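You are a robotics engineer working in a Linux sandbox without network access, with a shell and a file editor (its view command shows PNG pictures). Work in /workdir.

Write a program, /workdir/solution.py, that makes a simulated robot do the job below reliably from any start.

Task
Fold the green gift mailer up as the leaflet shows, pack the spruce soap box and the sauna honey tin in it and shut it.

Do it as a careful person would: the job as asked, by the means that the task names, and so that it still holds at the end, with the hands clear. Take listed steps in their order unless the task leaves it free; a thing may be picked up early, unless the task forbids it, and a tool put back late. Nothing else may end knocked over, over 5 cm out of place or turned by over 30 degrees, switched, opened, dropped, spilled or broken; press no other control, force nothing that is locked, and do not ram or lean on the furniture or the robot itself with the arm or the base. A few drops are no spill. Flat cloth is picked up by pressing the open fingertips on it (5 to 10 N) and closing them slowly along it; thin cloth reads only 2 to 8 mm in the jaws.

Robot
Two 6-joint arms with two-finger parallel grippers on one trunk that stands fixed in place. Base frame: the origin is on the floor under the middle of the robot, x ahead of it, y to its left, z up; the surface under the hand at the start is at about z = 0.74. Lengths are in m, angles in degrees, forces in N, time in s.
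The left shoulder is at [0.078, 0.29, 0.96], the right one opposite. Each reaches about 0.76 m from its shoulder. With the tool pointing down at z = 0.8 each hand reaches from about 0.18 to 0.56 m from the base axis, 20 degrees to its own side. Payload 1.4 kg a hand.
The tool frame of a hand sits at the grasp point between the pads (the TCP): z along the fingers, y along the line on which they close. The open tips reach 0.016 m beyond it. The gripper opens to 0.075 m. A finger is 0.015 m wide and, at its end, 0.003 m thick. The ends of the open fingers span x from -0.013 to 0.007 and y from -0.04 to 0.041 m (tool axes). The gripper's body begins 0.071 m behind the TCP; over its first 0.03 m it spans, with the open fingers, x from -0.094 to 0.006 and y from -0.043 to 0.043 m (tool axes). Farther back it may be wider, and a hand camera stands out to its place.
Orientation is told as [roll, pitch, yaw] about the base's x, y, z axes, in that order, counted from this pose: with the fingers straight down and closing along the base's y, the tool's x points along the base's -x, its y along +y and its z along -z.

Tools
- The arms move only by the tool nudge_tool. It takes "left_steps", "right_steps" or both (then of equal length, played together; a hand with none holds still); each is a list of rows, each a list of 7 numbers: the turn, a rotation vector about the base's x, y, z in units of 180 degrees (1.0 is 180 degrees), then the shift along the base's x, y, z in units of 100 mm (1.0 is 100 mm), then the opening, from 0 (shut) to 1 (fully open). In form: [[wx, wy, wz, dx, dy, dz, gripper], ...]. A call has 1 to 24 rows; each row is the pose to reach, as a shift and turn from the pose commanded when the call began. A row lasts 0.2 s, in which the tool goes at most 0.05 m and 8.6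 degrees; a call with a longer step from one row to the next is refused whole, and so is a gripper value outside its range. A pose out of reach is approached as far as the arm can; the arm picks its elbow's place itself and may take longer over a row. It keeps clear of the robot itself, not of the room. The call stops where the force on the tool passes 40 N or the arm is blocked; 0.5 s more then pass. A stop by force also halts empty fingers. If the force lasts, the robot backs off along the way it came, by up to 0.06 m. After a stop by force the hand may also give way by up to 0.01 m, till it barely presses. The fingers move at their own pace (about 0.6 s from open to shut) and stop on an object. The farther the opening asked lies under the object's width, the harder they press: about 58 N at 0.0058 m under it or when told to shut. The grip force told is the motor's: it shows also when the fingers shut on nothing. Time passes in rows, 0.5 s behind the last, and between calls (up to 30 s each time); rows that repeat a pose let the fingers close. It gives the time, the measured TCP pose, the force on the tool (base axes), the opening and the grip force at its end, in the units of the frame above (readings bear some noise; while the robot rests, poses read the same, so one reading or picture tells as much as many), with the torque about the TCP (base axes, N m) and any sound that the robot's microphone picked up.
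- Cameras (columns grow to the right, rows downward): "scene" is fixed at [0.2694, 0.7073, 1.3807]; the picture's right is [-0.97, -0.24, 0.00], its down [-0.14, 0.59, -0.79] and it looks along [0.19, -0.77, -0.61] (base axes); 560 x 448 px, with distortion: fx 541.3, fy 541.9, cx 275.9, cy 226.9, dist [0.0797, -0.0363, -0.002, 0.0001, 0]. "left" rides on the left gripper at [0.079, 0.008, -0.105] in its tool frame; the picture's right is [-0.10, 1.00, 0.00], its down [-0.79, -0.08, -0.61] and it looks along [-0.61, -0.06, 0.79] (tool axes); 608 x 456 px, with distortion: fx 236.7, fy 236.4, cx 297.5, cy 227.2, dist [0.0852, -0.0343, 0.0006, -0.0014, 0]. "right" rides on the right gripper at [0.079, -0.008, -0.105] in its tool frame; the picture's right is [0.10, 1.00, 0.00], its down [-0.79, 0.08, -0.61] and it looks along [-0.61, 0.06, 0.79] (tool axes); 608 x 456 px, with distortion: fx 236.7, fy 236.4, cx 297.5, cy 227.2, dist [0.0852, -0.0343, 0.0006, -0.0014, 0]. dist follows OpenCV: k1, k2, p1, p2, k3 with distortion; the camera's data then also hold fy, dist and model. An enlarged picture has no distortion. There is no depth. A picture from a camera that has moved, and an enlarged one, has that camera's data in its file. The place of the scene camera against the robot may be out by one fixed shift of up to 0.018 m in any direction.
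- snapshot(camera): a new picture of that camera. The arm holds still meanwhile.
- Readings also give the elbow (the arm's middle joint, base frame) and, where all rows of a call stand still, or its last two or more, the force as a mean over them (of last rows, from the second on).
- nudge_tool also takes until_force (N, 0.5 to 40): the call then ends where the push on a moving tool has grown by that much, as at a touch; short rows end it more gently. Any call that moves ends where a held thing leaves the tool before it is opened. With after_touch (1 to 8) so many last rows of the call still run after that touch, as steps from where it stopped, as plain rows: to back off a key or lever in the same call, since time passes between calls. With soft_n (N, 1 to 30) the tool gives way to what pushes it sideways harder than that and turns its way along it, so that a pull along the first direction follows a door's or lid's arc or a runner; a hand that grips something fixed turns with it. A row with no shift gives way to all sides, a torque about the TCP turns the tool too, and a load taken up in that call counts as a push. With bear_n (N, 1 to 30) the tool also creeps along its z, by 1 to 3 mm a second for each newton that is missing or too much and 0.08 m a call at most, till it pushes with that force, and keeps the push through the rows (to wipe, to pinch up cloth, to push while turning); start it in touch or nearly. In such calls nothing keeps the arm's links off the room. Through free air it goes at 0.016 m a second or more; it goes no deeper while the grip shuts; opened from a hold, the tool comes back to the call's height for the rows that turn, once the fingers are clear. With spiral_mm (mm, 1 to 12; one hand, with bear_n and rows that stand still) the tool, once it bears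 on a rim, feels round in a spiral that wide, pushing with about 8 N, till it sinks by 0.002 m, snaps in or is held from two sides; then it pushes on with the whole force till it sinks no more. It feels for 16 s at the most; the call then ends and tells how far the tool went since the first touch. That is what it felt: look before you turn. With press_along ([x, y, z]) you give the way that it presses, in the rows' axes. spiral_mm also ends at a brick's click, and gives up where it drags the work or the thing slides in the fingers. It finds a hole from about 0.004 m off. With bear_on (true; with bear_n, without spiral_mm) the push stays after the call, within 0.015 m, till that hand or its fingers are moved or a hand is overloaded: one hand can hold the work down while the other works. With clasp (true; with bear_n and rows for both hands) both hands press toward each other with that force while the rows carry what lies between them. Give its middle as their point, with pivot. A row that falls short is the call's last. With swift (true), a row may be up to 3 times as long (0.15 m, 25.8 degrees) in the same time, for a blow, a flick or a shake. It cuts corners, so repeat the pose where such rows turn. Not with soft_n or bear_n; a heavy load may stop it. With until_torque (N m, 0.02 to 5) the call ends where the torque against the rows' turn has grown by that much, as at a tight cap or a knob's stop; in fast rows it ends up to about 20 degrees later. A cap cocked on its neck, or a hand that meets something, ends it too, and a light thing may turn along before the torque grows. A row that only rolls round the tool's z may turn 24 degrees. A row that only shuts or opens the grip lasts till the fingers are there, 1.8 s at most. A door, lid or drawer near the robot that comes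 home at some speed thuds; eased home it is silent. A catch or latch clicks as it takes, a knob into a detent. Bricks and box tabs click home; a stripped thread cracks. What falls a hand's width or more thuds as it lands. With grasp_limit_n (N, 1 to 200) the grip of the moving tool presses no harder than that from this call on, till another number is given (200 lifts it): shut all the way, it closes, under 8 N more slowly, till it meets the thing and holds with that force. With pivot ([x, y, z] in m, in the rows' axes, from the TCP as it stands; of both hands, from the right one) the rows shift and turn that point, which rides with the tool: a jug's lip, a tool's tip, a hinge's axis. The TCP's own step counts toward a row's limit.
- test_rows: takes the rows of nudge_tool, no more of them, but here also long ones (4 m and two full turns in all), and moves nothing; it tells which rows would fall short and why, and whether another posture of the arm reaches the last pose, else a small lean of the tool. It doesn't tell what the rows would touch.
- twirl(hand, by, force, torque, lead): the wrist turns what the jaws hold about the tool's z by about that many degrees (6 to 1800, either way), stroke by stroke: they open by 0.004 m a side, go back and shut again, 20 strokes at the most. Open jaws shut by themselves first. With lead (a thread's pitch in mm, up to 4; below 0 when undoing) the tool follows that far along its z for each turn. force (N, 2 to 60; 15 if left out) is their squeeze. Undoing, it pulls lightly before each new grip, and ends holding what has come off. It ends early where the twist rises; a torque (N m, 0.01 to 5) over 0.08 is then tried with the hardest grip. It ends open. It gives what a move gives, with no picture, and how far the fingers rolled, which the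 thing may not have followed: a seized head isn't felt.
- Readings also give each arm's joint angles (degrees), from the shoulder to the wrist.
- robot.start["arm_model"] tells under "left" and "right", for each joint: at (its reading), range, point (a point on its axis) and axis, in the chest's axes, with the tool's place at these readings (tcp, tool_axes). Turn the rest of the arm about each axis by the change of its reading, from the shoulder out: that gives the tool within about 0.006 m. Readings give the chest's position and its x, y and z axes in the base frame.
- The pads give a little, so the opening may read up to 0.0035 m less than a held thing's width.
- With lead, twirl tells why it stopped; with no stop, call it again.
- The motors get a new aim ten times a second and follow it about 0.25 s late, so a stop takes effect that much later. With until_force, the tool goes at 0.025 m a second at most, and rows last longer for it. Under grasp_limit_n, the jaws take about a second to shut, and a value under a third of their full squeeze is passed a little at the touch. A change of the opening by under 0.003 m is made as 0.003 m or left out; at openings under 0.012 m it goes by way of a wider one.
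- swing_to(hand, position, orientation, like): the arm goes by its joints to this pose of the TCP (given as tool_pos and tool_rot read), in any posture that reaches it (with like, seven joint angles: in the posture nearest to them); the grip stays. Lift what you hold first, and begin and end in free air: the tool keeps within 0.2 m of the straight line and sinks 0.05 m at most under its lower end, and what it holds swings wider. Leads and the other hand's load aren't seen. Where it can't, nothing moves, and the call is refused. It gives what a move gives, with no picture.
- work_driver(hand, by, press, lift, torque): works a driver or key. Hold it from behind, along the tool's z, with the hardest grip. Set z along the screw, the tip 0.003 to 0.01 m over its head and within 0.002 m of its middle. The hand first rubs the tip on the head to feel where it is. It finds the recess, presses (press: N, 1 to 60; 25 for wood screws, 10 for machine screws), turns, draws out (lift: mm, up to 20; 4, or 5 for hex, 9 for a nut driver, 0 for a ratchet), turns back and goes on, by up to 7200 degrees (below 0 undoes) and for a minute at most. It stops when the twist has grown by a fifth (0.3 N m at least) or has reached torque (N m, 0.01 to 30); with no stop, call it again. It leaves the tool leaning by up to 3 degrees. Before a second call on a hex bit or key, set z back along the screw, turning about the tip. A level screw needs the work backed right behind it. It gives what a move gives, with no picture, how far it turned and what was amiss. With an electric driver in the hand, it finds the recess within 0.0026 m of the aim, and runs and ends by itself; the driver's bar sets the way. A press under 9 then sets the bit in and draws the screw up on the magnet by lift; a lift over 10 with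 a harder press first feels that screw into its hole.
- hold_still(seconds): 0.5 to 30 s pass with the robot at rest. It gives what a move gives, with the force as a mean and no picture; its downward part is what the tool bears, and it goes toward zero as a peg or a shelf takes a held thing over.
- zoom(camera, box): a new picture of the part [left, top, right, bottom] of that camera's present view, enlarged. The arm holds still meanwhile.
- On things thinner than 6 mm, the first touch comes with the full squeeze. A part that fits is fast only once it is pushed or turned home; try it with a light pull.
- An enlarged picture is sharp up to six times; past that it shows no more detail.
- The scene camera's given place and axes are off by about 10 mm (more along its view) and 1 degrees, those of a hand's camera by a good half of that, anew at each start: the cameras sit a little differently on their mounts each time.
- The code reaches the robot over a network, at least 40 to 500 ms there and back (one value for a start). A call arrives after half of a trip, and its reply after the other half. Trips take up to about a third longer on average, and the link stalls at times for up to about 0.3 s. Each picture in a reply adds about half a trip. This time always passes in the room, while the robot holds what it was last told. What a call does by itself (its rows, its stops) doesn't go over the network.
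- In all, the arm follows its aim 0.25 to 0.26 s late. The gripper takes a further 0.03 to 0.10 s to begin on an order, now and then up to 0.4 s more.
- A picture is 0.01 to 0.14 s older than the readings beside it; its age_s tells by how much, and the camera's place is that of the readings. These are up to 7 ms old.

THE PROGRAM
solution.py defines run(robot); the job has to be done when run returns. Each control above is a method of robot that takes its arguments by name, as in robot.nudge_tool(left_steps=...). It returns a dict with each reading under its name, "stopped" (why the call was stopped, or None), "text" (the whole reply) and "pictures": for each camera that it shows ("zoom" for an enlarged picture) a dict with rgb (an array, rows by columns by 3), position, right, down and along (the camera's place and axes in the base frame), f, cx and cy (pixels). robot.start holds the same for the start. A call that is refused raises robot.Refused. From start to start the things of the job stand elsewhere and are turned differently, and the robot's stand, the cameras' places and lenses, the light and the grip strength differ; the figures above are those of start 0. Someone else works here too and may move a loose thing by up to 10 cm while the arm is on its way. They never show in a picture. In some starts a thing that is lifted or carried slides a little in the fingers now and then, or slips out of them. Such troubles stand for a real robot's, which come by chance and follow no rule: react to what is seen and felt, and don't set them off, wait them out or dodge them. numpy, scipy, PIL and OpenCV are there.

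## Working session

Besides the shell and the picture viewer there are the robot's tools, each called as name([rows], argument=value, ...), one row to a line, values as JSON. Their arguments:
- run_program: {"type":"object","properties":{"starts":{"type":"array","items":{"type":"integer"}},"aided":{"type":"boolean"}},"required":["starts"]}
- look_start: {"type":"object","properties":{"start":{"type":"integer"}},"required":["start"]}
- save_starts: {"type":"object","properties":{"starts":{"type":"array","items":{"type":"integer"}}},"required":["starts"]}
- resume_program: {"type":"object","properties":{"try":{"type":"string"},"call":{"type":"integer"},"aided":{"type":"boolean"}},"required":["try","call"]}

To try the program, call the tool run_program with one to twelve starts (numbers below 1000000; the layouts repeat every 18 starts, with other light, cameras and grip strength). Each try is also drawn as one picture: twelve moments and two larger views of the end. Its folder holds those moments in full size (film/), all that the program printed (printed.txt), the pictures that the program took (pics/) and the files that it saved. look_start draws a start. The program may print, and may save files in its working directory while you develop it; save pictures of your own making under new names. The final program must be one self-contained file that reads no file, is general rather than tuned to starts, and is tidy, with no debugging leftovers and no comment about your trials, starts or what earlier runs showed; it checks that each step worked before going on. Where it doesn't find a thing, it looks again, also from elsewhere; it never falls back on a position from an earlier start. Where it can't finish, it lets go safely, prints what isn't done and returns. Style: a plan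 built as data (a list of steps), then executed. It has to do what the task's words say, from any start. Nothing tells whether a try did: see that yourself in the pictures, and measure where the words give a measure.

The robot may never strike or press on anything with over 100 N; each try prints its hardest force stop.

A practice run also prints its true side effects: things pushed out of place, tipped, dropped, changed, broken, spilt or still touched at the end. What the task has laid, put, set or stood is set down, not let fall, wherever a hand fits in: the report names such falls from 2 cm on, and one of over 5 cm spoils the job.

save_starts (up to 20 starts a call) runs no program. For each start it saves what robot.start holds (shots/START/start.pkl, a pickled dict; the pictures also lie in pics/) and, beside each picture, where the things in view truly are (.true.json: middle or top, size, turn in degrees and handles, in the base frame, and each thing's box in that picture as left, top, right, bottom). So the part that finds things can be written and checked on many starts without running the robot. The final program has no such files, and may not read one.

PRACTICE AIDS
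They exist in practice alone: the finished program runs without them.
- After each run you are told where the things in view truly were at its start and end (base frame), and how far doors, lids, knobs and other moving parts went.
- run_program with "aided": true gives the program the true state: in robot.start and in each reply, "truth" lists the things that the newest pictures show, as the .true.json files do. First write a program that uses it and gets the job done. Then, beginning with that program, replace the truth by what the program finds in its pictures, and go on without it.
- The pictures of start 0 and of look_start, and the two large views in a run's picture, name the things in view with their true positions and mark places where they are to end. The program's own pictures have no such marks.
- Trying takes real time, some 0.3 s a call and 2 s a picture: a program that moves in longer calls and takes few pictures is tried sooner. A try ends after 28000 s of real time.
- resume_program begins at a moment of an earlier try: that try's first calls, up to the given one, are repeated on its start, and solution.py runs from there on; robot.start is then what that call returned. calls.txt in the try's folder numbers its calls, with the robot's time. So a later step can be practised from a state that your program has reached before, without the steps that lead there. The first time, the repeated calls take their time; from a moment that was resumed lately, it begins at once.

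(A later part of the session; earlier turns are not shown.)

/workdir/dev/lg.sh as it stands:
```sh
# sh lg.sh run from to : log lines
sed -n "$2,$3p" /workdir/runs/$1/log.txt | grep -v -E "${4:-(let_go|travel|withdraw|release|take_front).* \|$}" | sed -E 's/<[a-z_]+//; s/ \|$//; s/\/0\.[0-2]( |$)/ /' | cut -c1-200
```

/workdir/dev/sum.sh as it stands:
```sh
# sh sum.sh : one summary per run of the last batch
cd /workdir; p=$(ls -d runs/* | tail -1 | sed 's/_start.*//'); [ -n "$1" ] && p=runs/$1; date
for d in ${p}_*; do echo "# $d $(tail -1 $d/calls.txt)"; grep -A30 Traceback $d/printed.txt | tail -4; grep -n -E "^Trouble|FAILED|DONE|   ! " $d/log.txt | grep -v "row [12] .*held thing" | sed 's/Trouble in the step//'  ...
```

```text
truly, at the end (base frame, m): green gift mailer middle [0.407, -0.055, 0.741], turned -95.0 degrees; spruce soap box middle [0.415, -0.088, 0.752], turned -5.0 degrees; green gift mailer inside top [0.411, -0.056, 0.743], turned -95.0 degrees; sauna honey tin middle [0.401, -0.018, 0.752], turned -54.0 degrees; green gift mailer right lid wing middle [0.435, -0.141, 0.856], turned to 75.1 degrees (shut 90.0, open 0.0); green gift mailer right wall top middle [0.4, -0.14, 0.802], turned to 93.7 degrees (shut 90.0, open 0.0); green gift mailer right outer wall middle [0.4, -0.144, 0.772], turned to 89.6 degrees (shut 90.0, open 0.0); green gift mailer right inner wall middle [0.4, -0.137, 0.772], turned to 85.6 degrees (shut 90.0, open 0.0); green gift mailer tuck flap middle [0.44, -0.058, 0.916], turned to 72.6 degrees (shut 90.0, open 0.0); green gift mailer left lid wing middle [0.448, 0.021, 0.856], turned to 83.4 degrees (shut 90.0, open 0.0); green gift mailer lid middle [0.463, -0.06, 0.855], turned to -1.8 degrees (shut 90.0, open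 0.0); green gift mailer left wall top middle [0.414, 0.029, 0.802], turned to 93.3 degrees (shut 90.0, open 0.0); small order tray middle [0.338, 0.251, 0.745], turned -103.0 degrees; green gift mailer front wall middle [0.353, -0.051, 0.772], turned to 89.2 degrees (shut 90.0, open 0.0); green gift mailer left outer wall middle [0.414, 0.033, 0.772], turned to 89.6 degrees (shut 90.0, open 0.0); green gift mailer left front ear middle [0.383, 0.032, 0.771], turned to 89.5 degrees (shut 90.0, open 0.0)
truly, parts that move: green gift mailer front wall turns from 90 (shut) to 0 (open) degrees: 0 at the start, 0 to 156.1 on the way, 89.2 at the end; green gift mailer back wall turns from 90 (shut) to 0 (open) degrees: -0 at the start, -0 to 162.3 on the way, 89.5 at the end; green gift mailer right outer wall turns from 90 (shut) to 0 (open) degrees: -0 at the start, -0 to 90.5 on the way, 89.6 at the end; green gift mailer left inner wall turns from 90 (shut) to 0 (open) degrees: 0 at the start, 0 to 111.8 on the way, 86 at the end; green gift mailer left outer wall turns from 90 (shut) to 0 (open) degrees: -0 at the start, -0.1 to 91.3 on the way, 89.6 at the end; green gift mailer right front ear turns from 90 (shut) to 0 (open) degrees: -0 at the start, -46.5 to 163.4 on the way, 89.5 at the end; green gift mailer left front ear turns from 90 (shut) to 0 (open) degrees: -0 at the start, -46.5 to 168.1 on the way, 89.5 at the end; green gift mailer right back ear turns from 90 (shut) to 0 (open) degrees: 0 at the start, -72.4 to 172 on the way, 89.5 at the end

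start 0: the program ran to its end; ended at 613 s after 440 calls; force stops 0; side effects: order tray was pushed out of place; picture: runs/085_start0/film.png
truly, at the start (base frame, m): green gift mailer middle [0.276, -0.104, 0.741], turned -76.0 degrees; spruce soap box middle [0.388, 0.231, 0.753], turned 119.0 degrees; green gift mailer inside top [0.28, -0.103, 0.743], turned -76.0 degrees; sauna honey tin middle [0.304, 0.191, 0.753], turned 109.0 degrees; green gift mailer back wall middle [0.358, -0.084, 0.741], turned to -0.0 degrees (shut 90.0, open 0.0); green gift mailer right back ear middle [0.383, -0.19, 0.741], turned to 0.0 degrees (shut 90.0, open 0.0); green gift mailer left back ear middle [0.331, 0.021, 0.741], turned to 0.0 degrees (shut 90.0, open 0.0); small order tray middle [0.348, 0.212, 0.745], turned 115.0 degrees; green gift mailer lid middle [0.439, -0.064, 0.741], turned to -0.0 degrees (shut 90.0, open 0.0); green gift mailer right outer wall middle [0.304, -0.22, 0.741], turned to -0.0 degrees (shut 90.0, open 0.0); green gift mailer front wall middle [0.194, -0.124, 0.741], turned to 0.0 degrees (shut 90.0, open 0.0); green gift mailer left outer wall middle [0.248, 0.011, 0.741], turned to -0.0 degrees (shut 90.0, open 0.0); green gift mailer left inner wall middle [0.232, 0.076, 0.741], turned to 0.0 degrees (shut 90.0, open 0.0); green gift mailer left wall top middle [0.24, 0.044, 0.741], turned to 0.0 degrees (shut 90.0, open 0.0); green gift mailer right lid wing middle [0.463, -0.161, 0.741], turned to 0.0 degrees (shut 90.0, open 0.0); green gift mailer right wall top middle [0.313, -0.253, 0.741], turned to 0.0 degrees (shut 90.0, open 0.0)
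truly, at the end (base frame, m): green gift mailer middle [0.393, -0.07, 0.741], turned -96.0 degrees; spruce soap box middle [0.401, -0.103, 0.752], turned 174.0 degrees; green gift mailer inside top [0.397, -0.071, 0.743], turned -96.0 degrees; sauna honey tin middle [0.401, -0.036, 0.752], turned 156.0 degrees; green gift mailer right wall top middle [0.383, -0.155, 0.803], turned to 79.8 degrees (shut 90.0, open 0.0); green gift mailer right outer wall middle [0.383, -0.158, 0.772], turned to 89.6 degrees (shut 90.0, open 0.0); green gift mailer right lid wing middle [0.385, -0.146, 0.778], turned to 93.1 degrees (shut 90.0, open 0.0); green gift mailer right inner wall middle [0.384, -0.151, 0.774], turned to 99.4 degrees (shut 90.0, open 0.0); green gift mailer lid middle [0.393, -0.07, 0.8], turned to 91.5 degrees (shut 90.0, open 0.0); green gift mailer left wall top middle [0.402, 0.014, 0.803], turned to 87.6 degrees (shut 90.0, open 0.0); small order tray middle [0.385, 0.252, 0.745], turned 125.0 degrees; green gift mailer left outer wall middle [0.403, 0.018, 0.772], turned to 89.6 degrees (shut 90.0, open 0.0); green gift mailer tuck flap middle [0.342, -0.065, 0.771], turned to 88.1 degrees (shut 90.0, open 0.0); green gift mailer front wall middle [0.339, -0.064, 0.772], turned to 89.3 degrees (shut 90.0, open 0.0); green gift mailer left inner wall middle [0.402, 0.011, 0.773], turned to 92.7 degrees (shut 90.0, open 0.0); green gift mailer left lid wing middle [0.402, 0.004, 0.778], turned to 93.9 degrees (shut 90.0, open 0.0)
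truly, parts that move: green gift mailer back wall turns from 90 (shut) to 0 (open) degrees: -0 at the start, -0 to 162.4 on the way, 91 at the end; green gift mailer right back ear turns from 90 (shut) to 0 (open) degrees: 0 at the start, -72.5 to 166.1 on the way, 89.5 at the end; green gift mailer left back ear turns from 90 (shut) to 0 (open) degrees: 0 at the start, -72.5 to 165.9 on the way, 90 at the end; green gift mailer lid turns from 90 (shut) to 0 (open) degrees: -0 at the start, -10.6 to 91.5 on the way, 91.5 at the end; green gift mailer right outer wall turns from 90 (shut) to 0 (open) degrees: -0 at the start, -0 to 90.5 on the way, 89.6 at the end; green gift mailer front wall turns from 90 (shut) to 0 (open) degrees: 0 at the start, 0 to 158.9 on the way, 89.3 at the end; green gift mailer left outer wall turns from 90 (shut) to 0 (open) degrees: -0 at the start, -0.1 to 90.5 on the way, 89.6 at the end; green gift mailer left inner wall turns from 90 (shut) to 0 (open) degrees: 0 at the start, -0.1 to 111 on the way, 92.7 at the end

start 11: the program ran to its end; ended at 509 s after 405 calls; force stops 0; side effects: none; picture: runs/085_start11/film.png
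truly, at the start (base frame, m): green gift mailer middle [0.372, -0.132, 0.741], turned -99.0 degrees; spruce soap box middle [0.311, 0.17, 0.753], turned -54.0 degrees; green gift mailer inside top [0.376, -0.132, 0.743], turned -99.0 degrees; sauna honey tin middle [0.39, 0.219, 0.753], turned -64.0 degrees; green gift mailer front wall middle [0.289, -0.118, 0.741], turned to 0.0 degrees (shut 90.0, open 0.0); green gift mailer right outer wall middle [0.352, -0.249, 0.741], turned to -0.0 degrees (shut 90.0, open 0.0); green gift mailer back wall middle [0.455, -0.146, 0.741], turned to -0.0 degrees (shut 90.0, open 0.0); green gift mailer right front ear middle [0.272, -0.225, 0.741], turned to -0.0 degrees (shut 90.0, open 0.0); green gift mailer right back ear middle [0.436, -0.253, 0.741], turned to 0.0 degrees (shut 90.0, open 0.0); green gift mailer right wall top middle [0.346, -0.282, 0.741], turned to 0.0 degrees (shut 90.0, open 0.0); green gift mailer left outer wall middle [0.391, -0.014, 0.741], turned to -0.0 degrees (shut 90.0, open 0.0); green gift mailer right inner wall middle [0.341, -0.315, 0.741], turned to 0.0 degrees (shut 90.0, open 0.0); green gift mailer left front ear middle [0.308, -0.011, 0.741], turned to -0.0 degrees (shut 90.0, open 0.0); small order tray middle [0.349, 0.193, 0.745], turned -58.0 degrees; green gift mailer left back ear middle [0.472, -0.038, 0.741], turned to 0.0 degrees (shut 90.0, open 0.0); green gift mailer lid middle [0.537, -0.159, 0.741], turned to -0.0 degrees (shut 90.0, open 0.0)
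truly, at the end (base frame, m): green gift mailer middle [0.393, -0.075, 0.741], turned -96.0 degrees; spruce soap box middle [0.401, -0.109, 0.752], turned -6.0 degrees; green gift mailer inside top [0.397, -0.076, 0.743], turned -96.0 degrees; sauna honey tin middle [0.395, -0.04, 0.752], turned -59.0 degrees; green gift mailer right wall top middle [0.383, -0.16, 0.803], turned to 80.5 degrees (shut 90.0, open 0.0); green gift mailer right outer wall middle [0.383, -0.163, 0.772], turned to 89.6 degrees (shut 90.0, open 0.0); green gift mailer right lid wing middle [0.385, -0.151, 0.778], turned to 92.9 degrees (shut 90.0, open 0.0); green gift mailer right inner wall middle [0.384, -0.156, 0.774], turned to 98.8 degrees (shut 90.0, open 0.0); small order tray middle [0.349, 0.193, 0.745], turned -58.0 degrees; green gift mailer left wall top middle [0.402, 0.01, 0.802], turned to 93.1 degrees (shut 90.0, open 0.0); green gift mailer lid middle [0.393, -0.075, 0.8], turned to 91.5 degrees (shut 90.0, open 0.0); green gift mailer left outer wall middle [0.403, 0.013, 0.772], turned to 89.6 degrees (shut 90.0, open 0.0); green gift mailer left inner wall middle [0.402, 0.006, 0.772], turned to 86.3 degrees (shut 90.0, open 0.0); green gift mailer tuck flap middle [0.342, -0.069, 0.771], turned to 88.1 degrees (shut 90.0, open 0.0); green gift mailer front wall middle [0.339, -0.069, 0.772], turned to 89.4 degrees (shut 90.0, open 0.0); green gift mailer left lid wing middle [0.402, 0.0, 0.778], turned to 92.6 degrees (shut 90.0, open 0.0)
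truly, parts that move: green gift mailer front wall turns from 90 (shut) to 0 (open) degrees: 0 at the start, 0 to 155.5 on the way, 89.4 at the end; green gift mailer right outer wall turns from 90 (shut) to 0 (open) degrees: -0 at the start, -0 to 90.5 on the way, 89.6 at the end; green gift mailer back wall turns from 90 (shut) to 0 (open) degrees: -0 at the start, -0 to 162.6 on the way, 91 at the end; green gift mailer right front ear turns from 90 (shut) to 0 (open) degrees: -0 at the start, -44.7 to 168.7 on the way, 89.5 at the end; green gift mailer right back ear turns from 90 (shut) to 0 (open) degrees: 0 at the start, -73.2 to 164.7 on the way, 89.5 at the end; green gift mailer right wall top turns from 90 (shut) to 0 (open) degrees: 0 at the start, -0.3 to 99.4 on the way, 80.5 at the end; green gift mailer left outer wall turns from 90 (shut) to 0 (open) degrees: -0 at the start, -0.1 to 90.5 on the way, 89.6 at the end; green gift mailer right inner wall turns from 90 (shut) to 0 (open) degrees: 0 at the start, -0.2 to 111.6 on the way, 98.8 at the end

start 12: the program ran to its end; ended at 606 s after 429 calls; force stops 0; side effects: none; picture: runs/085_start12/film.png
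truly, at the start (base frame, m): green gift mailer middle [0.388, -0.031, 0.741], turned -112.0 degrees; spruce soap box middle [0.525, 0.338, 0.753], turned -114.0 degrees; green gift mailer inside top [0.392, -0.033, 0.743], turned -112.0 degrees; sauna honey tin middle [0.607, 0.294, 0.753], turned -124.0 degrees; green gift mailer left front ear middle [0.352, 0.101, 0.741], turned to -0.0 degrees (shut 90.0, open 0.0); green gift mailer left inner wall middle [0.458, 0.141, 0.741], turned to 0.0 degrees (shut 90.0, open 0.0); green gift mailer right inner wall middle [0.318, -0.204, 0.741], turned to 0.0 degrees (shut 90.0, open 0.0); green gift mailer left wall top middle [0.445, 0.11, 0.741], turned to 0.0 degrees (shut 90.0, open 0.0); green gift mailer left outer wall middle [0.433, 0.079, 0.741], turned to -0.0 degrees (shut 90.0, open 0.0); green gift mailer right wall top middle [0.33, -0.173, 0.741], turned to 0.0 degrees (shut 90.0, open 0.0); green gift mailer front wall middle [0.31, 0.0, 0.741], turned to 0.0 degrees (shut 90.0, open 0.0); green gift mailer right outer wall middle [0.343, -0.142, 0.741], turned to -0.0 degrees (shut 90.0, open 0.0); small order tray middle [0.565, 0.317, 0.745], turned -118.0 degrees; green gift mailer right back ear middle [0.424, -0.163, 0.741], turned to 0.0 degrees (shut 90.0, open 0.0); green gift mailer left back ear middle [0.506, 0.038, 0.741], turned to 0.0 degrees (shut 90.0, open 0.0); green gift mailer right front ear middle [0.27, -0.101, 0.741], turned to -0.0 degrees (shut 90.0, open 0.0)
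truly, at the end (base frame, m): green gift mailer middle [0.392, -0.063, 0.741], turned -99.0 degrees; spruce soap box middle [0.398, -0.099, 0.752], turned 171.0 degrees; green gift mailer inside top [0.396, -0.063, 0.743], turned -99.0 degrees; sauna honey tin middle [0.401, -0.03, 0.752], turned -134.0 degrees; green gift mailer right wall top middle [0.379, -0.147, 0.803], turned to 79.8 degrees (shut 90.0, open 0.0); green gift mailer right outer wall middle [0.379, -0.15, 0.772], turned to 89.6 degrees (shut 90.0, open 0.0); green gift mailer right inner wall middle [0.38, -0.143, 0.774], turned to 99.4 degrees (shut 90.0, open 0.0); green gift mailer right lid wing middle [0.382, -0.137, 0.778], turned to 94.4 degrees (shut 90.0, open 0.0); green gift mailer left wall top middle [0.405, 0.022, 0.802], turned to 92.9 degrees (shut 90.0, open 0.0); green gift mailer lid middle [0.392, -0.063, 0.8], turned to 91.5 degrees (shut 90.0, open 0.0); green gift mailer left outer wall middle [0.405, 0.025, 0.772], turned to 89.6 degrees (shut 90.0, open 0.0); green gift mailer left front ear middle [0.375, 0.026, 0.771], turned to 89.5 degrees (shut 90.0, open 0.0); green gift mailer left inner wall middle [0.404, 0.018, 0.772], turned to 86.5 degrees (shut 90.0, open 0.0); green gift mailer left lid wing middle [0.404, 0.011, 0.778], turned to 96.1 degrees (shut 90.0, open 0.0); green gift mailer tuck flap middle [0.341, -0.055, 0.771], turned to 88.1 degrees (shut 90.0, open 0.0); green gift mailer front wall middle [0.338, -0.054, 0.772], turned to 89.4 degrees (shut 90.0, open 0.0)
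truly, parts that move: green gift mailer left front ear turns from 90 (shut) to 0 (open) degrees: -0 at the start, -55.2 to 167 on the way, 89.5 at the end; green gift mailer left inner wall turns from 90 (shut) to 0 (open) degrees: 0 at the start, 0 to 111.3 on the way, 86.5 at the end; green gift mailer right inner wall turns from 90 (shut) to 0 (open) degrees: 0 at the start, 0 to 112.3 on the way, 99.4 at the end; green gift mailer left wall top turns from 90 (shut) to 0 (open) degrees: 0 at the start, -0.2 to 99.3 on the way, 92.9 at the end; green gift mailer left outer wall turns from 90 (shut) to 0 (open) degrees: -0 at the start, -0.1 to 90.5 on the way, 89.6 at the end; green gift mailer right wall top turns from 90 (shut) to 0 (open) degrees: 0 at the start, -0.2 to 99.6 on the way, 79.8 at the end; green gift mailer front wall turns from 90 (shut) to 0 (open) degrees: 0 at the start, -0.1 to 158.1 on the way, 89.4 at the end; green gift mailer right outer wall turns from 90 (shut) to 0 (open) degrees: -0 at the start, -0 to 90.5 on the way, 89.6 at the end

start 13: the program ran to its end; ended at 453 s after 384 calls; force stops 4, the hardest at 49 N; side effects: none; picture: runs/085_start13/film.png
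truly, at the start (base frame, m): green gift mailer middle [0.351, -0.133, 0.741], turned -106.0 degrees; spruce soap box middle [0.27, 0.183, 0.753], turned -91.0 degrees; green gift mailer inside top [0.355, -0.134, 0.743], turned -106.0 degrees; sauna honey tin middle [0.363, 0.175, 0.753], turned -101.0 degrees; green gift mailer front wall middle [0.27, -0.11, 0.741], turned to 0.0 degrees (shut 90.0, open 0.0); green gift mailer left front ear middle [0.3, -0.006, 0.741], turned to -0.0 degrees (shut 90.0, open 0.0); green gift mailer left outer wall middle [0.383, -0.018, 0.741], turned to -0.0 degrees (shut 90.0, open 0.0); green gift mailer back wall middle [0.432, -0.156, 0.741], turned to -0.0 degrees (shut 90.0, open 0.0); green gift mailer right front ear middle [0.241, -0.215, 0.741], turned to -0.0 degrees (shut 90.0, open 0.0); green gift mailer right outer wall middle [0.318, -0.247, 0.741], turned to -0.0 degrees (shut 90.0, open 0.0); green gift mailer left wall top middle [0.392, 0.014, 0.741], turned to 0.0 degrees (shut 90.0, open 0.0); green gift mailer left back ear middle [0.46, -0.051, 0.741], turned to 0.0 degrees (shut 90.0, open 0.0); small order tray middle [0.315, 0.179, 0.745], turned -95.0 degrees; green gift mailer right wall top middle [0.309, -0.28, 0.741], turned to 0.0 degrees (shut 90.0, open 0.0); green gift mailer right back ear middle [0.401, -0.26, 0.741], turned to 0.0 degrees (shut 90.0, open 0.0); green gift mailer left inner wall middle [0.401, 0.046, 0.741], turned to 0.0 degrees (shut 90.0, open 0.0)
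truly, at the end (base frame, m): green gift mailer middle [0.399, -0.107, 0.741], turned -99.0 degrees; spruce soap box middle [0.27, 0.185, 0.753], turned -89.0 degrees; sauna honey tin middle [0.363, 0.18, 0.753], turned -99.0 degrees; green gift mailer left wall top middle [0.412, -0.023, 0.803], turned to 80.7 degrees (shut 90.0, open 0.0); green gift mailer left inner wall middle [0.412, -0.027, 0.774], turned to 98.5 degrees (shut 90.0, open 0.0); green gift mailer left outer wall middle [0.413, -0.02, 0.772], turned to 89.6 degrees (shut 90.0, open 0.0); green gift mailer front wall middle [0.346, -0.099, 0.772], turned to 89.5 degrees (shut 90.0, open 0.0); green gift mailer left lid wing middle [0.462, -0.016, 0.855], turned to -1.1 degrees (shut 90.0, open 0.0); green gift mailer right inner wall middle [0.375, -0.269, 0.776], turned to 17.2 degrees (shut 90.0, open 0.0); green gift mailer right front ear middle [0.356, -0.188, 0.771], turned to 87.0 degrees (shut 90.0, open 0.0); green gift mailer right lid wing middle [0.432, -0.213, 0.855], turned to -1.2 degrees (shut 90.0, open 0.0); green gift mailer lid middle [0.447, -0.115, 0.854], turned to 10.2 degrees (shut 90.0, open 0.0); green gift mailer right wall top middle [0.376, -0.257, 0.745], turned to 52.9 degrees (shut 90.0, open 0.0); green gift mailer right outer wall middle [0.381, -0.225, 0.742], turned to 0.4 degrees (shut 90.0, open 0.0); green gift mailer tuck flap middle [0.435, -0.113, 0.933], turned to 0.4 degrees (shut 90.0, open 0.0); green gift mailer right back ear middle [0.427, -0.219, 0.771], turned to 25.9 degrees (shut 90.0, open 0.0)
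truly, parts that move: green gift mailer front wall turns from 90 (shut) to 0 (open) degrees: 0 at the start, 0 to 155.6 on the way, 89.5 at the end; green gift mailer left front ear turns from 90 (shut) to 0 (open) degrees: -0 at the start, -45.7 to 168.5 on the way, 89.5 at the end; green gift mailer left outer wall turns from 90 (shut) to 0 (open) degrees: -0 at the start, -0.1 to 90.5 on the way, 89.6 at the end; green gift mailer back wall turns from 90 (shut) to 0 (open) degrees: -0 at the start, -0 to 163.9 on the way, 88.3 at the end; green gift mailer right front ear turns from 90 (shut) to 0 (open) degrees: -0 at the start, -45.7 to 170.2 on the way, 87 at the end; green gift mailer right outer wall turns from 90 (shut) to 0 (open) degrees: -0 at the start, -0.1 to 7.2 on the way, 0.4 at the end; green gift mailer left wall top turns from 90 (shut) to 0 (open) degrees: 0 at the start, -0.2 to 98.2 on the way, 80.7 at the end; green gift mailer left back ear turns from 90 (shut) to 0 (open) degrees: 0 at the start, -63.8 to 167.4 on the way, 89.5 at the end

start 22: the program ran to its end; ended at 55 s after 59 calls; force stops 0; side effects: none; picture: runs/085_start22/film.png
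truly, at the start (base frame, m): green gift mailer middle [0.296, -0.153, 0.741], turned -62.0 degrees; spruce soap box middle [0.368, 0.132, 0.753], turned -5.0 degrees; green gift mailer inside top [0.299, -0.151, 0.743], turned -62.0 degrees; sauna honey tin middle [0.383, 0.224, 0.753], turned -15.0 degrees; small order tray middle [0.375, 0.176, 0.745], turned -9.0 degrees; green gift mailer left lid wing middle [0.397, 0.013, 0.741], turned to 0.0 degrees (shut 90.0, open 0.0); green gift mailer left back ear middle [0.318, -0.018, 0.741], turned to 0.0 degrees (shut 90.0, open 0.0); green gift mailer left inner wall middle [0.208, 0.011, 0.741], turned to 0.0 degrees (shut 90.0, open 0.0); green gift mailer left wall top middle [0.223, -0.019, 0.741], turned to 0.0 degrees (shut 90.0, open 0.0); green gift mailer left outer wall middle [0.239, -0.048, 0.741], turned to -0.0 degrees (shut 90.0, open 0.0); green gift mailer front wall middle [0.221, -0.193, 0.741], turned to 0.0 degrees (shut 90.0, open 0.0); green gift mailer right outer wall middle [0.352, -0.258, 0.741], turned to -0.0 degrees (shut 90.0, open 0.0); green gift mailer back wall middle [0.37, -0.113, 0.741], turned to -0.0 degrees (shut 90.0, open 0.0); green gift mailer right front ear middle [0.273, -0.288, 0.741], turned to -0.0 degrees (shut 90.0, open 0.0); green gift mailer lid middle [0.443, -0.074, 0.741], turned to -0.0 degrees (shut 90.0, open 0.0); green gift mailer right wall top middle [0.368, -0.288, 0.741], turned to 0.0 degrees (shut 90.0, open 0.0)
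truly, at the end (base frame, m): green gift mailer middle [0.295, -0.153, 0.742], turned -62.0 degrees; spruce soap box middle [0.368, 0.132, 0.753], turned -5.0 degrees; green gift mailer inside top [0.299, -0.152, 0.743], turned -62.0 degrees; sauna honey tin middle [0.383, 0.224, 0.753], turned -15.0 degrees; green gift mailer left outer wall middle [0.239, -0.048, 0.741], turned to -0.0 degrees (shut 90.0, open 0.0); green gift mailer left wall top middle [0.223, -0.019, 0.742], turned to 0.0 degrees (shut 90.0, open 0.0); green gift mailer left inner wall middle [0.208, 0.011, 0.742], turned to -0.0 degrees (shut 90.0, open 0.0); green gift mailer left front ear middle [0.171, -0.097, 0.742], turned to -0.0 degrees (shut 90.0, open 0.0); green gift mailer left back ear middle [0.318, -0.018, 0.742], turned to -0.0 degrees (shut 90.0, open 0.0); green gift mailer front wall middle [0.221, -0.193, 0.742], turned to 0.0 degrees (shut 90.0, open 0.0); green gift mailer back wall middle [0.37, -0.113, 0.742], turned to -0.0 degrees (shut 90.0, open 0.0); green gift mailer right inner wall middle [0.383, -0.318, 0.742], turned to -0.0 degrees (shut 90.0, open 0.0); green gift mailer right wall top middle [0.368, -0.288, 0.742], turned to -0.0 degrees (shut 90.0, open 0.0); green gift mailer right outer wall middle [0.352, -0.258, 0.742], turned to 0.0 degrees (shut 90.0, open 0.0); green gift mailer left lid wing middle [0.397, 0.013, 0.742], turned to 0.0 degrees (shut 90.0, open 0.0); green gift mailer right front ear middle [0.273, -0.288, 0.742], turned to 0.0 degrees (shut 90.0, open 0.0)
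truly, parts that move: green gift mailer left lid wing turns from 90 (shut) to 0 (open) degrees: 0 at the start, 0 to 0 on the way, 0 at the end; green gift mailer left back ear turns from 90 (shut) to 0 (open) degrees: 0 at the start, 0 to 0 on the way, -0 at the end; green gift mailer left inner wall turns from 90 (shut) to 0 (open) degrees: 0 at the start, 0 to 0 on the way, -0 at the end; green gift mailer left wall top turns from 90 (shut) to 0 (open) degrees: 0 at the start, 0 to 0 on the way, 0 at the end; green gift mailer left outer wall turns from 90 (shut) to 0 (open) degrees: -0 at the start, -0 to -0 on the way, -0 at the end; green gift mailer front wall turns from 90 (shut) to 0 (open) degrees: 0 at the start, 0 to 0 on the way, 0 at the end; green gift mailer right outer wall turns from 90 (shut) to 0 (open) degrees: -0 at the start, -0 to -0 on the way, 0 at the end; green gift mailer back wall turns from 90 (shut) to 0 (open) degrees: -0 at the start, -0 to -0 on the way, -0 at the end

start 27: the program ran to its end; ended at 60 s after 64 calls; force stops 0; side effects: none; picture: runs/085_start27/film.png
truly, at the start (base frame, m): green gift mailer middle [0.376, -0.231, 0.741], turned -76.0 degrees; spruce soap box middle [0.473, 0.122, 0.753], turned -99.0 degrees; green gift mailer inside top [0.38, -0.23, 0.743], turned -76.0 degrees; sauna honey tin middle [0.563, 0.101, 0.753], turned -109.0 degrees; green gift mailer front wall middle [0.294, -0.251, 0.741], turned to 0.0 degrees (shut 90.0, open 0.0); green gift mailer left front ear middle [0.269, -0.145, 0.741], turned to -0.0 degrees (shut 90.0, open 0.0); green gift mailer left outer wall middle [0.348, -0.115, 0.741], turned to -0.0 degrees (shut 90.0, open 0.0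); green gift mailer back wall middle [0.458, -0.211, 0.741], turned to -0.0 degrees (shut 90.0, open 0.0); green gift mailer left wall top middle [0.34, -0.082, 0.741], turned to 0.0 degrees (shut 90.0, open 0.0); green gift mailer right front ear middle [0.321, -0.356, 0.741], turned to -0.0 degrees (shut 90.0, open 0.0); green gift mailer right outer wall middle [0.404, -0.346, 0.741], turned to -0.0 degrees (shut 90.0, open 0.0); green gift mailer left back ear middle [0.431, -0.106, 0.741], turned to 0.0 degrees (shut 90.0, open 0.0); green gift mailer left inner wall middle [0.332, -0.05, 0.741], turned to 0.0 degrees (shut 90.0, open 0.0); green gift mailer right wall top middle [0.412, -0.379, 0.741], turned to 0.0 degrees (shut 90.0, open 0.0); green gift mailer right back ear middle [0.482, -0.317, 0.741], turned to 0.0 degrees (shut 90.0, open 0.0); green gift mailer lid middle [0.539, -0.191, 0.741], turned to -0.0 degrees (shut 90.0, open 0.0)
truly, at the end (base frame, m): green gift mailer middle [0.376, -0.231, 0.742], turned -76.0 degrees; spruce soap box middle [0.473, 0.122, 0.753], turned -99.0 degrees; green gift mailer inside top [0.38, -0.23, 0.743], turned -76.0 degrees; sauna honey tin middle [0.563, 0.101, 0.753], turned -109.0 degrees; green gift mailer left wall top middle [0.34, -0.082, 0.741], turned to -0.0 degrees (shut 90.0, open 0.0); green gift mailer left inner wall middle [0.332, -0.05, 0.742], turned to 0.0 degrees (shut 90.0, open 0.0); green gift mailer left outer wall middle [0.348, -0.115, 0.742], turned to -0.0 degrees (shut 90.0, open 0.0); green gift mailer left front ear middle [0.269, -0.145, 0.742], turned to -0.0 degrees (shut 90.0, open 0.0); green gift mailer left back ear middle [0.431, -0.105, 0.742], turned to -0.0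 degrees (shut 90.0, open 0.0); green gift mailer front wall middle [0.294, -0.251, 0.742], turned to 0.0 degrees (shut 90.0, open 0.0); green gift mailer back wall middle [0.458, -0.211, 0.742], turned to -0.0 degrees (shut 90.0, open 0.0); green gift mailer right inner wall middle [0.42, -0.412, 0.742], turned to 0.0 degrees (shut 90.0, open 0.0); green gift mailer right wall top middle [0.412, -0.379, 0.742], turned to 0.0 degrees (shut 90.0, open 0.0); green gift mailer left lid wing middle [0.515, -0.095, 0.742], turned to -0.0 degrees (shut 90.0, open 0.0); green gift mailer right front ear middle [0.321, -0.356, 0.742], turned to 0.0 degrees (shut 90.0, open 0.0); green gift mailer right outer wall middle [0.404, -0.346, 0.742], turned to 0.0 degrees (shut 90.0, open 0.0)
truly, parts that move: green gift mailer front wall turns from 90 (shut) to 0 (open) degrees: 0 at the start, 0 to 0 on the way, 0 at the end; green gift mailer left front ear turns from 90 (shut) to 0 (open) degrees: -0 at the start, -0 to -0 on the way, -0 at the end; green gift mailer left outer wall turns from 90 (shut) to 0 (open) degrees: -0 at the start, -0 to -0 on the way, -0 at the end; green gift mailer back wall turns from 90 (shut) to 0 (open) degrees: -0 at the start, -0 to -0 on the way, -0 at the end; green gift mailer left wall top turns from 90 (shut) to 0 (open) degrees: 0 at the start, 0 to 0 on the way, -0 at the end; green gift mailer right front ear turns from 90 (shut) to 0 (open) degrees: -0 at the start, -0 to -0 on the way, 0 at the end; green gift mailer right outer wall turns from 90 (shut) to 0 (open) degrees: -0 at the start, -0 to -0 on the way, 0 at the end; green gift mailer left back ear turns from 90 (shut) to 0 (open) degrees: 0 at the start, 0 to 0 on the way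, -0 at the end

start 32: the program ran to its end; ended at 558 s after 456 calls; force stops 1, the hardest at 46 N; side effects: none; picture: runs/085_start32/film.png
truly, at the start (base frame, m): green gift mailer middle [0.301, -0.071, 0.741], turned -77.0 degrees; spruce soap box middle [0.384, 0.279, 0.753], turned -129.0 degrees; green gift mailer inside top [0.305, -0.07, 0.743], turned -77.0 degrees; sauna honey tin middle [0.452, 0.215, 0.753], turned -139.0 degrees; green gift mailer back wall middle [0.383, -0.053, 0.741], turned to -0.0 degrees (shut 90.0, open 0.0); small order tray middle [0.417, 0.248, 0.745], turned -133.0 degrees; green gift mailer front wall middle [0.219, -0.09, 0.741], turned to -0.0 degrees (shut 90.0, open 0.0); green gift mailer right outer wall middle [0.327, -0.187, 0.741], turned to -0.0 degrees (shut 90.0, open 0.0); green gift mailer right back ear middle [0.406, -0.159, 0.741], turned to 0.0 degrees (shut 90.0, open 0.0); green gift mailer left inner wall middle [0.26, 0.11, 0.741], turned to 0.0 degrees (shut 90.0, open 0.0); green gift mailer left back ear middle [0.358, 0.053, 0.741], turned to 0.0 degrees (shut 90.0, open 0.0); green gift mailer left outer wall middle [0.275, 0.045, 0.741], turned to -0.0 degrees (shut 90.0, open 0.0); green gift mailer left wall top middle [0.267, 0.078, 0.741], turned to 0.0 degrees (shut 90.0, open 0.0); green gift mailer right front ear middle [0.244, -0.196, 0.741], turned to -0.0 degrees (shut 90.0, open 0.0); green gift mailer right wall top middle [0.335, -0.22, 0.741], turned to 0.0 degrees (shut 90.0, open 0.0); green gift mailer lid middle [0.464, -0.034, 0.741], turned to -0.0 degrees (shut 90.0, open 0.0)
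truly, at the end (base frame, m): green gift mailer middle [0.39, -0.082, 0.741], turned -102.0 degrees; spruce soap box middle [0.39, -0.115, 0.752], turned 167.0 degrees; green gift mailer inside top [0.394, -0.083, 0.743], turned -102.0 degrees; sauna honey tin middle [0.397, -0.045, 0.752], turned -138.0 degrees; green gift mailer right wall top middle [0.373, -0.166, 0.803], turned to 80.0 degrees (shut 90.0, open 0.0); green gift mailer right outer wall middle [0.372, -0.169, 0.772], turned to 89.6 degrees (shut 90.0, open 0.0); green gift mailer right lid wing middle [0.375, -0.158, 0.778], turned to 89.0 degrees (shut 90.0, open 0.0); green gift mailer right inner wall middle [0.374, -0.162, 0.774], turned to 99.2 degrees (shut 90.0, open 0.0); green gift mailer left wall top middle [0.408, 0.001, 0.803], turned to 84.7 degrees (shut 90.0, open 0.0); green gift mailer lid middle [0.391, -0.082, 0.8], turned to 91.5 degrees (shut 90.0, open 0.0); small order tray middle [0.417, 0.248, 0.745], turned -133.0 degrees; green gift mailer left outer wall middle [0.408, 0.004, 0.772], turned to 89.6 degrees (shut 90.0, open 0.0); green gift mailer left front ear middle [0.378, 0.007, 0.771], turned to 89.5 degrees (shut 90.0, open 0.0); green gift mailer left inner wall middle [0.407, -0.003, 0.773], turned to 95.0 degrees (shut 90.0, open 0.0); green gift mailer tuck flap middle [0.34, -0.072, 0.771], turned to 88.1 degrees (shut 90.0, open 0.0); green gift mailer front wall middle [0.337, -0.071, 0.772], turned to 89.3 degrees (shut 90.0, open 0.0)
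truly, parts that move: green gift mailer back wall turns from 90 (shut) to 0 (open) degrees: -0 at the start, -0 to 164 on the way, 91 at the end; green gift mailer front wall turns from 90 (shut) to 0 (open) degrees: -0 at the start, -0 to 158.5 on the way, 89.3 at the end; green gift mailer right outer wall turns from 90 (shut) to 0 (open) degrees: -0 at the start, -0 to 90.4 on the way, 89.6 at the end; green gift mailer right back ear turns from 90 (shut) to 0 (open) degrees: 0 at the start, -78.8 to 172 on the way, 89.5 at the end; green gift mailer left inner wall turns from 90 (shut) to 0 (open) degrees: 0 at the start, 0 to 110.3 on the way, 95 at the end; green gift mailer left back ear turns from 90 (shut) to 0 (open) degrees: 0 at the start, -78.8 to 164.4 on the way, 89.5 at the end; green gift mailer left outer wall turns from 90 (shut) to 0 (open) degrees: -0 at the start, -0 to 90.8 on the way, 89.6 at the end; green gift mailer left wall top turns from 90 (shut) to 0 (open) degrees: 0 at the start, -0.3 to 95.8 on the way, 84.7 at the end
```

```bash
cd /workdir/dev && sh sum.sh 085 | grep -v "^ B=" | cut -c1-140; sh lg.sh 085_start22 1 22; sh lg.sh 085_start27 9 22
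```

```text
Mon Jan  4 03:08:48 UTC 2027
# runs/085_start0 440 612.7 s zoom
422:DONE
# runs/085_start11 405 508.6 s zoom
389:DONE
# runs/085_start12 429 605.6 s zoom
326: "fold the right wing of the lid": the right wing has not come round to the lid.
409:DONE
# runs/085_start13 384 452.4 s zoom
250:   ! stopped in row 1 (right hand): the force on the tool passed its limit at 48 N (the readings are from after the stop); the commande 
252: "roll the right side over its ears": the right arm did not get through its move.
285:   ! stopped in row 1 (right hand): the force on the tool passed its limit at 49 N (the readings are from after the stop); the commande 
287: "roll the right side over its ears": the right arm did not get through its move.
320:   ! stopped in row 1 (right hand): the force on the tool passed its limit at 42 N (the readings are from after the stop); the commande 
322: "roll the right side over its ears": the right arm did not get through its move.
356:   ! stopped in row 1 (right hand): the force on the tool passed its limit at 48 N (the readings are from after the stop); the commande 
358: "roll the right side over its ears": the right arm did not get through its move.
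363:FAILED 15 roll the right side over its ears
# runs/085_start16 601 690.9 s zoom
327: "pack the sauna honey tin": the sauna honey tin is not in the jaws.
433:   ! stopped in row 3 (right hand): the force on the tool passed its limit at 41 N (the readings are from after the stop); the commande 
435: "shut the lid": the right arm did not get through its move.
472: "shut the lid": the lid has not stayed shut.
517: "shut the lid": the lid has not stayed shut.
562: "shut the lid": the lid has not stayed shut.
567:FAILED 22 shut the lid
# runs/085_start2 513 864.7 s zoom
326:   ! stopped in row 7 (left hand): the held thing left the tool; the commanded pose is now the measured one []
328: "pack the sauna honey tin": the sauna honey tin has left the jaws.
351: "pack the sauna honey tin": the sauna honey tin is not in the jaws.
463:   ! stopped in row 4 (right hand): the held thing left the tool; the commanded pose is now the measured one []
473: "shut the lid": the lid has not stayed shut.
490:DONE
# runs/085_start22 59 55.2 s zoom
15:   ! None ["row 1 (row 1: the arm would meet the robot's body; short by 0.007 m and 1.0 degrees)"]
17: "slide the blank there": the left arm did not get through its move.
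27:   ! None ["row 1 (row 1: the arm would meet the robot's body; short by 0.006 m and 1.0 degrees)"]
29: "slide the blank there": the left arm did not get through its move.
39:   ! None ["row 1 (row 1: the arm would meet the robot's body; short by 0.009 m and 2.0 degrees)"]
41: "slide the blank there": the left arm did not get through its move.
51:   ! None ["row 1 (row 1: the arm would meet the robot's body; short by 0.01 m and 2.0 degrees)"]
53: "slide the blank there": the left arm did not get through its move.
58:FAILED 2 slide the blank there
 296,-153,0,28,0
# runs/085_start27 64 59.8 s zoom
18: "slide the blank there": the fingers have missed the flap.
30: "slide the blank there": the fingers have missed the flap.
42: "slide the blank there": the fingers have missed the flap.
54: "slide the blank there": the fingers have missed the flap.
59:FAILED 2 slide the blank there
 376,-231,0,14,0
# runs/085_start32 456 557.8 s zoom
144:   ! stopped in row 10 (right hand): the force on the tool passed its limit at 46 N (the readings are from after the stop); the command 
146: "turn the right front ear in": the right arm did not get through its move.
435:DONE
# runs/085_start6 427 523.7 s zoom
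408:DONE
1  look r 0.88 d35,17,6 W282,-155,29 | M(296,-153,0,28,0) SOAP(368,132,12,-5,0) TIN(383,224,12,-15,0) TRAY(375,176,4,-9,0)
2  look l 0.99 d-18,12,2 W285,-155,26
3 survey l 247,307,158 e0,-1,-2 F3,-2,0 g72 r 29,-64,159 e0,0,-1 F-1,0,1 g72/0.1
4  look r 0.91 d-1,-6,-2 W286,-153,27
5  look l 1.00 d1,-1,0 W286,-154,27
6 survey l 146,166,159 e0,0,-1 F-2,4,-1 g72 r -6,-194,161 e-1,1,1 F-3,3,-1 g72/0.0
7  look r 0.93 d2,1,0 W285,-153,27
8  look l 0.97 d-1,1,0 W285,-153,27
== ckpt 0 call 8 t=6.2 find the mailer and the tray | 296,-153,0,28,0
bench 383,-155,-24 tray 369,173,78
11  look l 0.63 d3,1,0 W284,-154,27
13 pin l -26,126,6 e2,0,1 F1,0,1 g24 
   ! None ["row 1 (row 1: the arm would meet the robot's body; short by 0.007 m and 1.0 degrees)"]
14 pin l -27,125,6 e1,-1,1 F1,0,2 g24 
Trouble in the step "slide the blank there": the left arm did not get through its move.
== ckpt 0 call 8 t=5.8 find the mailer and the tray | 376,-231,0,14,0
bench 376,-165,-22 tray 519,110,168
9 travel r -61,-177,133 e-1,3,-2 F-3,2,0 g72 | TRAY(516,112,4,-103,0)
11  look l 0.91 d1,-3,13 W371,-222,12
13 pin l -30,125,6 e-2,-1,0 F0,2,1 g24 
14 pin l -30,128,1 e-2,2,-5 F-2,3,1 g24 
15 pin l -28,130,-4 e0,4,-9 F-3,6,1 g24 
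16 pin l -26,132,-10 e2,6,-15 F0,0,1 g24 
Trouble in the step "slide the blank there": the fingers have missed the flap.
```

```bash
cd /workdir/dev && grep look ../runs/085_start27/log.txt | cut -c1-70; cat src/c_see.py | sed -n 1,147p; cat off.py
```

```text
1  look r 0.91 d-29,100,6 W371,-233,16 | M(376,-231,0,14,0) SOAP(473,1
2  look l 0.97 d-29,23,-1 W372,-238,12 |
4  look r 0.83 d-1,-3,0 W372,-237,12 |
5  look l 1.02 d-11,-28,-11 W378,-213,12 |
7  look r 0.86 d9,18,-1 W373,-231,12 |
8  look l 1.04 d-7,-14,-1 W375,-228,11 |
11  look l 0.91 d1,-3,13 W371,-222,12 |
25  look l 0.93 d0,0,0 W370,-221,12 |
39  look l 1.01 d0,0,1 W370,-220,12 |
53  look l 1.03 d0,0,0 W370,-220,12 |


# ---------------------------------------------------------------- seeing
def sample(image, pixels):
    """Values of an image at pixel positions of any shape; nan outside."""
    flat = np.asarray(pixels, np.float32).reshape(-1, 2)
    rows = np.pad(flat, ((0, -len(flat) % 512 + 512), (0, 0))).reshape(-1, 512, 2)
    values = cv2.remap(image, rows, None, cv2.INTER_LINEAR, borderValue=(np.nan,) * 4)
    return values.reshape(-1, *image.shape[2:])[:len(flat)].reshape(np.shape(pixels)[:-1] + image.shape[2:])


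class View:
    """One picture, with its lens and the camera's place as it was told."""

    def __init__(self, picture):
        self.rgb = np.asarray(picture['rgb'], np.float32)
        self.size = self.rgb.shape[:2]
        self.focal = vec(picture['f'], picture.get('fy') or picture['f'])
        self.centre = vec(picture['cx'], picture['cy'])
        self.dist = np.zeros(5) if picture.get('dist') is None else np.array(picture['dist'], float)
        axes = np.column_stack([picture['right'], picture['down'], picture['along']])
        self.camera = Frame(Rotation.from_matrix(axes).as_matrix(), 1000 * np.array(picture['position']))
        r, g, b = cv2.split(cv2.GaussianBlur(self.rgb, (0, 0), 0.7))
        self.bright = np.maximum(np.maximum(r, g), b)
        self.green = g - r
        self.greenness = np.minimum(g - r, 3 * (g - b)) / (g + r + 25)
        vote = np.where(self.greenness > 0.13, 1, np.where(self.bright > 70, -1, 0)).astype(np.float32)
        self.vote = cv2.resize(vote, None, fx=0.25, fy=0.25, interpolation=cv2.INTER_AREA)

    def project(self, points):
        """Pixels of points that are given in the camera's axes."""
        z = np.maximum(points[..., 2], 5.0)
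        x, y = np.clip(points[..., 0] / z, -4, 4), np.clip(points[..., 1] / z, -4, 4)
        k1, k2, p1, p2, k3 = self.dist
        r2 = np.minimum(x * x + y * y, 2.6)
        scale = 1 + r2 * (k1 + r2 * (k2 + r2 * k3))
        bent = np.stack([x * scale + 2 * p1 * x * y + p2 * (r2 + 2 * x * x),
                         y * scale + 2 * p2 * x * y + p1 * (r2 + 2 * y * y)], -1)
        return bent * self.focal + self.centre

    def cover(self, seen, shape):
        """How much green, less what is not green, lies within outlines whose axes are seen from the camera."""
        pixels = np.round(4 * self.project(seen(np.vstack(shape))) - 6).astype(np.int32)
        mask = np.zeros(self.vote.shape, np.uint8)
        for polygon in np.split(pixels, np.cumsum([len(outline) for outline in shape[:-1]])):
            cv2.fillPoly(mask, [polygon], 1, shift=4)
        return float(np.sum(self.vote * mask))


def rim_samples(spacing=5.0):
    """Points along every panel's outline, with the outline's direction and the panel's number."""
    points, ways, owners = [], [], []
    for number, (_, _, _, outline) in enumerate(PANELS.values()):
        corners = np.column_stack([outline, np.zeros(len(outline))])
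        for a, b in zip(corners, np.roll(corners, -1, 0)):
            count = int(np.linalg.norm(b - a) / spacing)
            points += [a + (b - a) * (k + 0.5) / count for k in range(count)]
            ways += [unit(b - a)] * count
            owners += [number] * count
    return np.array(points), np.array(ways), np.array(owners)


RIM, RIM_WAY, RIM_PANEL = rim_samples()


def placed(points, owners, angles):
    frames = folded(angles).values()
    R, t = np.array([f.R for f in frames]), np.array([f.t for f in frames])
    return np.einsum('nij,nj->ni', R[owners], points) + t[owners]


def silhouette(view, seen, angles):
    """Mask of the mailer, whose axes are seen (a frame) from the camera."""
    mask = np.zeros(view.size, np.uint8)
    for face in (0, CARD):
        pixels = np.round(16 * view.project(seen(placed(RIM + face * UP, RIM_PANEL, angles)))).astype(np.int32)
        for number in range(len(PANELS)):
            cv2.fillPoly(mask, [pixels[RIM_PANEL == number]], 1, shift=4)
    return mask


def match_rim(view, seen, angles, reach):
    """Finds, across the mailer's expected silhouette and within a reach in pixels, where green ends.
    Gives points of the flat blank, their panels, the pixels found, the normals there, and how
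    many points of the silhouette were not hidden."""
    mask = silhouette(view, seen, angles).astype(np.float32)
    faces = [seen(placed(RIM + face * UP, RIM_PANEL, angles)) for face in (0, CARD)]
    low, high = view.project(faces[0]), view.project(faces[1])
    way = view.project(seen(placed(RIM + RIM_WAY, RIM_PANEL, angles))) - low
    normal = way[:, ::-1] * (1, -1) / (np.linalg.norm(way, axis=1, keepdims=True) + 1e-9)
    index, normal = np.tile(np.arange(len(RIM)), 2), np.vstack([normal, -normal])
    upper = np.sum((high - low)[index] * normal, 1) > 0
    pixel = np.where(upper[:, None], high[index], low[index])
    free = sample(mask, pixel[:, None] + normal[:, None] * vec(2.5, 5)[:, None]).max(1) < 0.3
    keep = free & (faces[0][index, 2] > 30)
    index, normal, upper, pixel = index[keep], normal[keep], upper[keep], pixel[keep]

    offsets = np.arange(-reach - 3, reach + 3.1, 0.5)
    lines = pixel[:, None] + normal[:, None] * offsets[:, None]
    green, greenness, bright = (sample(image, lines) for image in (view.green, view.greenness, view.bright))
    drop = green[:, 4:-8] - green[:, 8:-4]
    edge = (greenness[:, :-12] > 0.13) & (greenness[:, 12:] < 0.05) & (bright[:, 12:] > 70) & (drop > 8)
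    score = np.where(edge, drop * (1 - 0.5 * (offsets[6:-6] / reach) ** 2), 0)
    best, rows = np.clip(score.argmax(1), 1, score.shape[1] - 2), np.arange(len(index))
    before, peak, after = (drop[rows, best + k] for k in (-1, 0, 1))
    found = (score.max(1) > 0) & np.isfinite(before + after)
    shift = offsets[6:-6][best] + 0.25 * np.clip((after - before) / np.maximum(2 * peak - before - after, 1e-3), -2, 2)
    points = RIM[index] + CARD * upper[:, None] * UP
    middle = len(offsets) // 2
    in_view = np.minimum(bright[:, middle + 6], np.where(greenness[:, middle - 6] > 0.13, 255, bright[:, middle - 6]))
    return (points[found], RIM_PANEL[index][found], (pixel + normal * shift[:, None])[found], normal[found],
            np.sum(in_view > 70))


def finger_apex(view, expected, inward):
    """The pixel where a dark finger ends, near an expected one, or None."""
    x, y = np.round(expected).astype(int) - (45, 45)
    patch = cv2.resize(view.rgb[y:y + 105, x:x + 90].max(2), None, fx=4, fy=4, interpolation=cv2.INTER_CUBIC)
    dark, around, apex = np.percentile(patch[-60:], 10), patch[:120], None
    for share in (10, 30):
        level = min((dark + np.percentile(around, share)) / 2, dark + 70)
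        labels = cv2.connectedComponents((patch < level).astype(np.uint8))[1]
        below = np.bincount(labels[-8:].ravel())[1:]
        if level < dark + 12 or not below.any():
            return None
        rows, columns = np.nonzero(labels == below.argmax() + 1)
        height = 0.3 * inward * columns - rows
        top = height > height.max() - 4
        apex = vec(columns[top].mean(), rows[top].mean())
        if apex[1] < 24 or not 24 < apex[0] < 336:
            return None
        around = patch[int(apex[1]) - 20:int(apex[1]) - 8, int(apex[0]) - 20:int(apex[0]) + 20]
    return (apex + 0.5) / 4 - 0.5 + (x, y)


def mount_error(view, mount, opening):
    """How the camera truly sits against its told mount (shift and roll), from the two fingertips; or None."""
    tips = np.array([(6.3, side * (opening / 2 + 0.7), 15.3) for side in (-1, 1)])
    found = [finger_apex(view, view.project(mount.inv(tip)), -np.sign(tip[1])) for tip in tips]
    if any(pixel is None for pixel in found):
        return None
    error = least_squares(lambda x: (view.project(remounted(mount, x).inv(tips)) - found).ravel(), np.zeros(4)).x
    return error if np.abs(error[:3]).max() < 20 and abs(error[3]) < 2.5 else None


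def remounted(mount, error):
    return Frame(mount.R @ turn(UP, error[3]), mount.t + error[:3])
import glob,pickle,re,sys,numpy as np,cv2
S={}; exec(''.join(open(f).read() for f in sorted(glob.glob('/workdir/dev/src/?_*.py')))+open('/workdir/dev/x0.py').read(),S)
def load(d,n):
    h,p,rd,tr,st=pickle.load(open(f'/workdir/runs/{d.split("/")[-1]}/look{int(n):03d}.pkl','rb'))
    b=object.__new__(S['Job']); b.__dict__=S['revive'](st); b.reading=rd; b.work=S['on_table'](*b.state[22:])
    class R: snapshot=staticmethod(lambda camera:{'pictures':{camera:p}})
    b.robot=R; b.view=b.picture(h); b.truth=tr; return b,h
```

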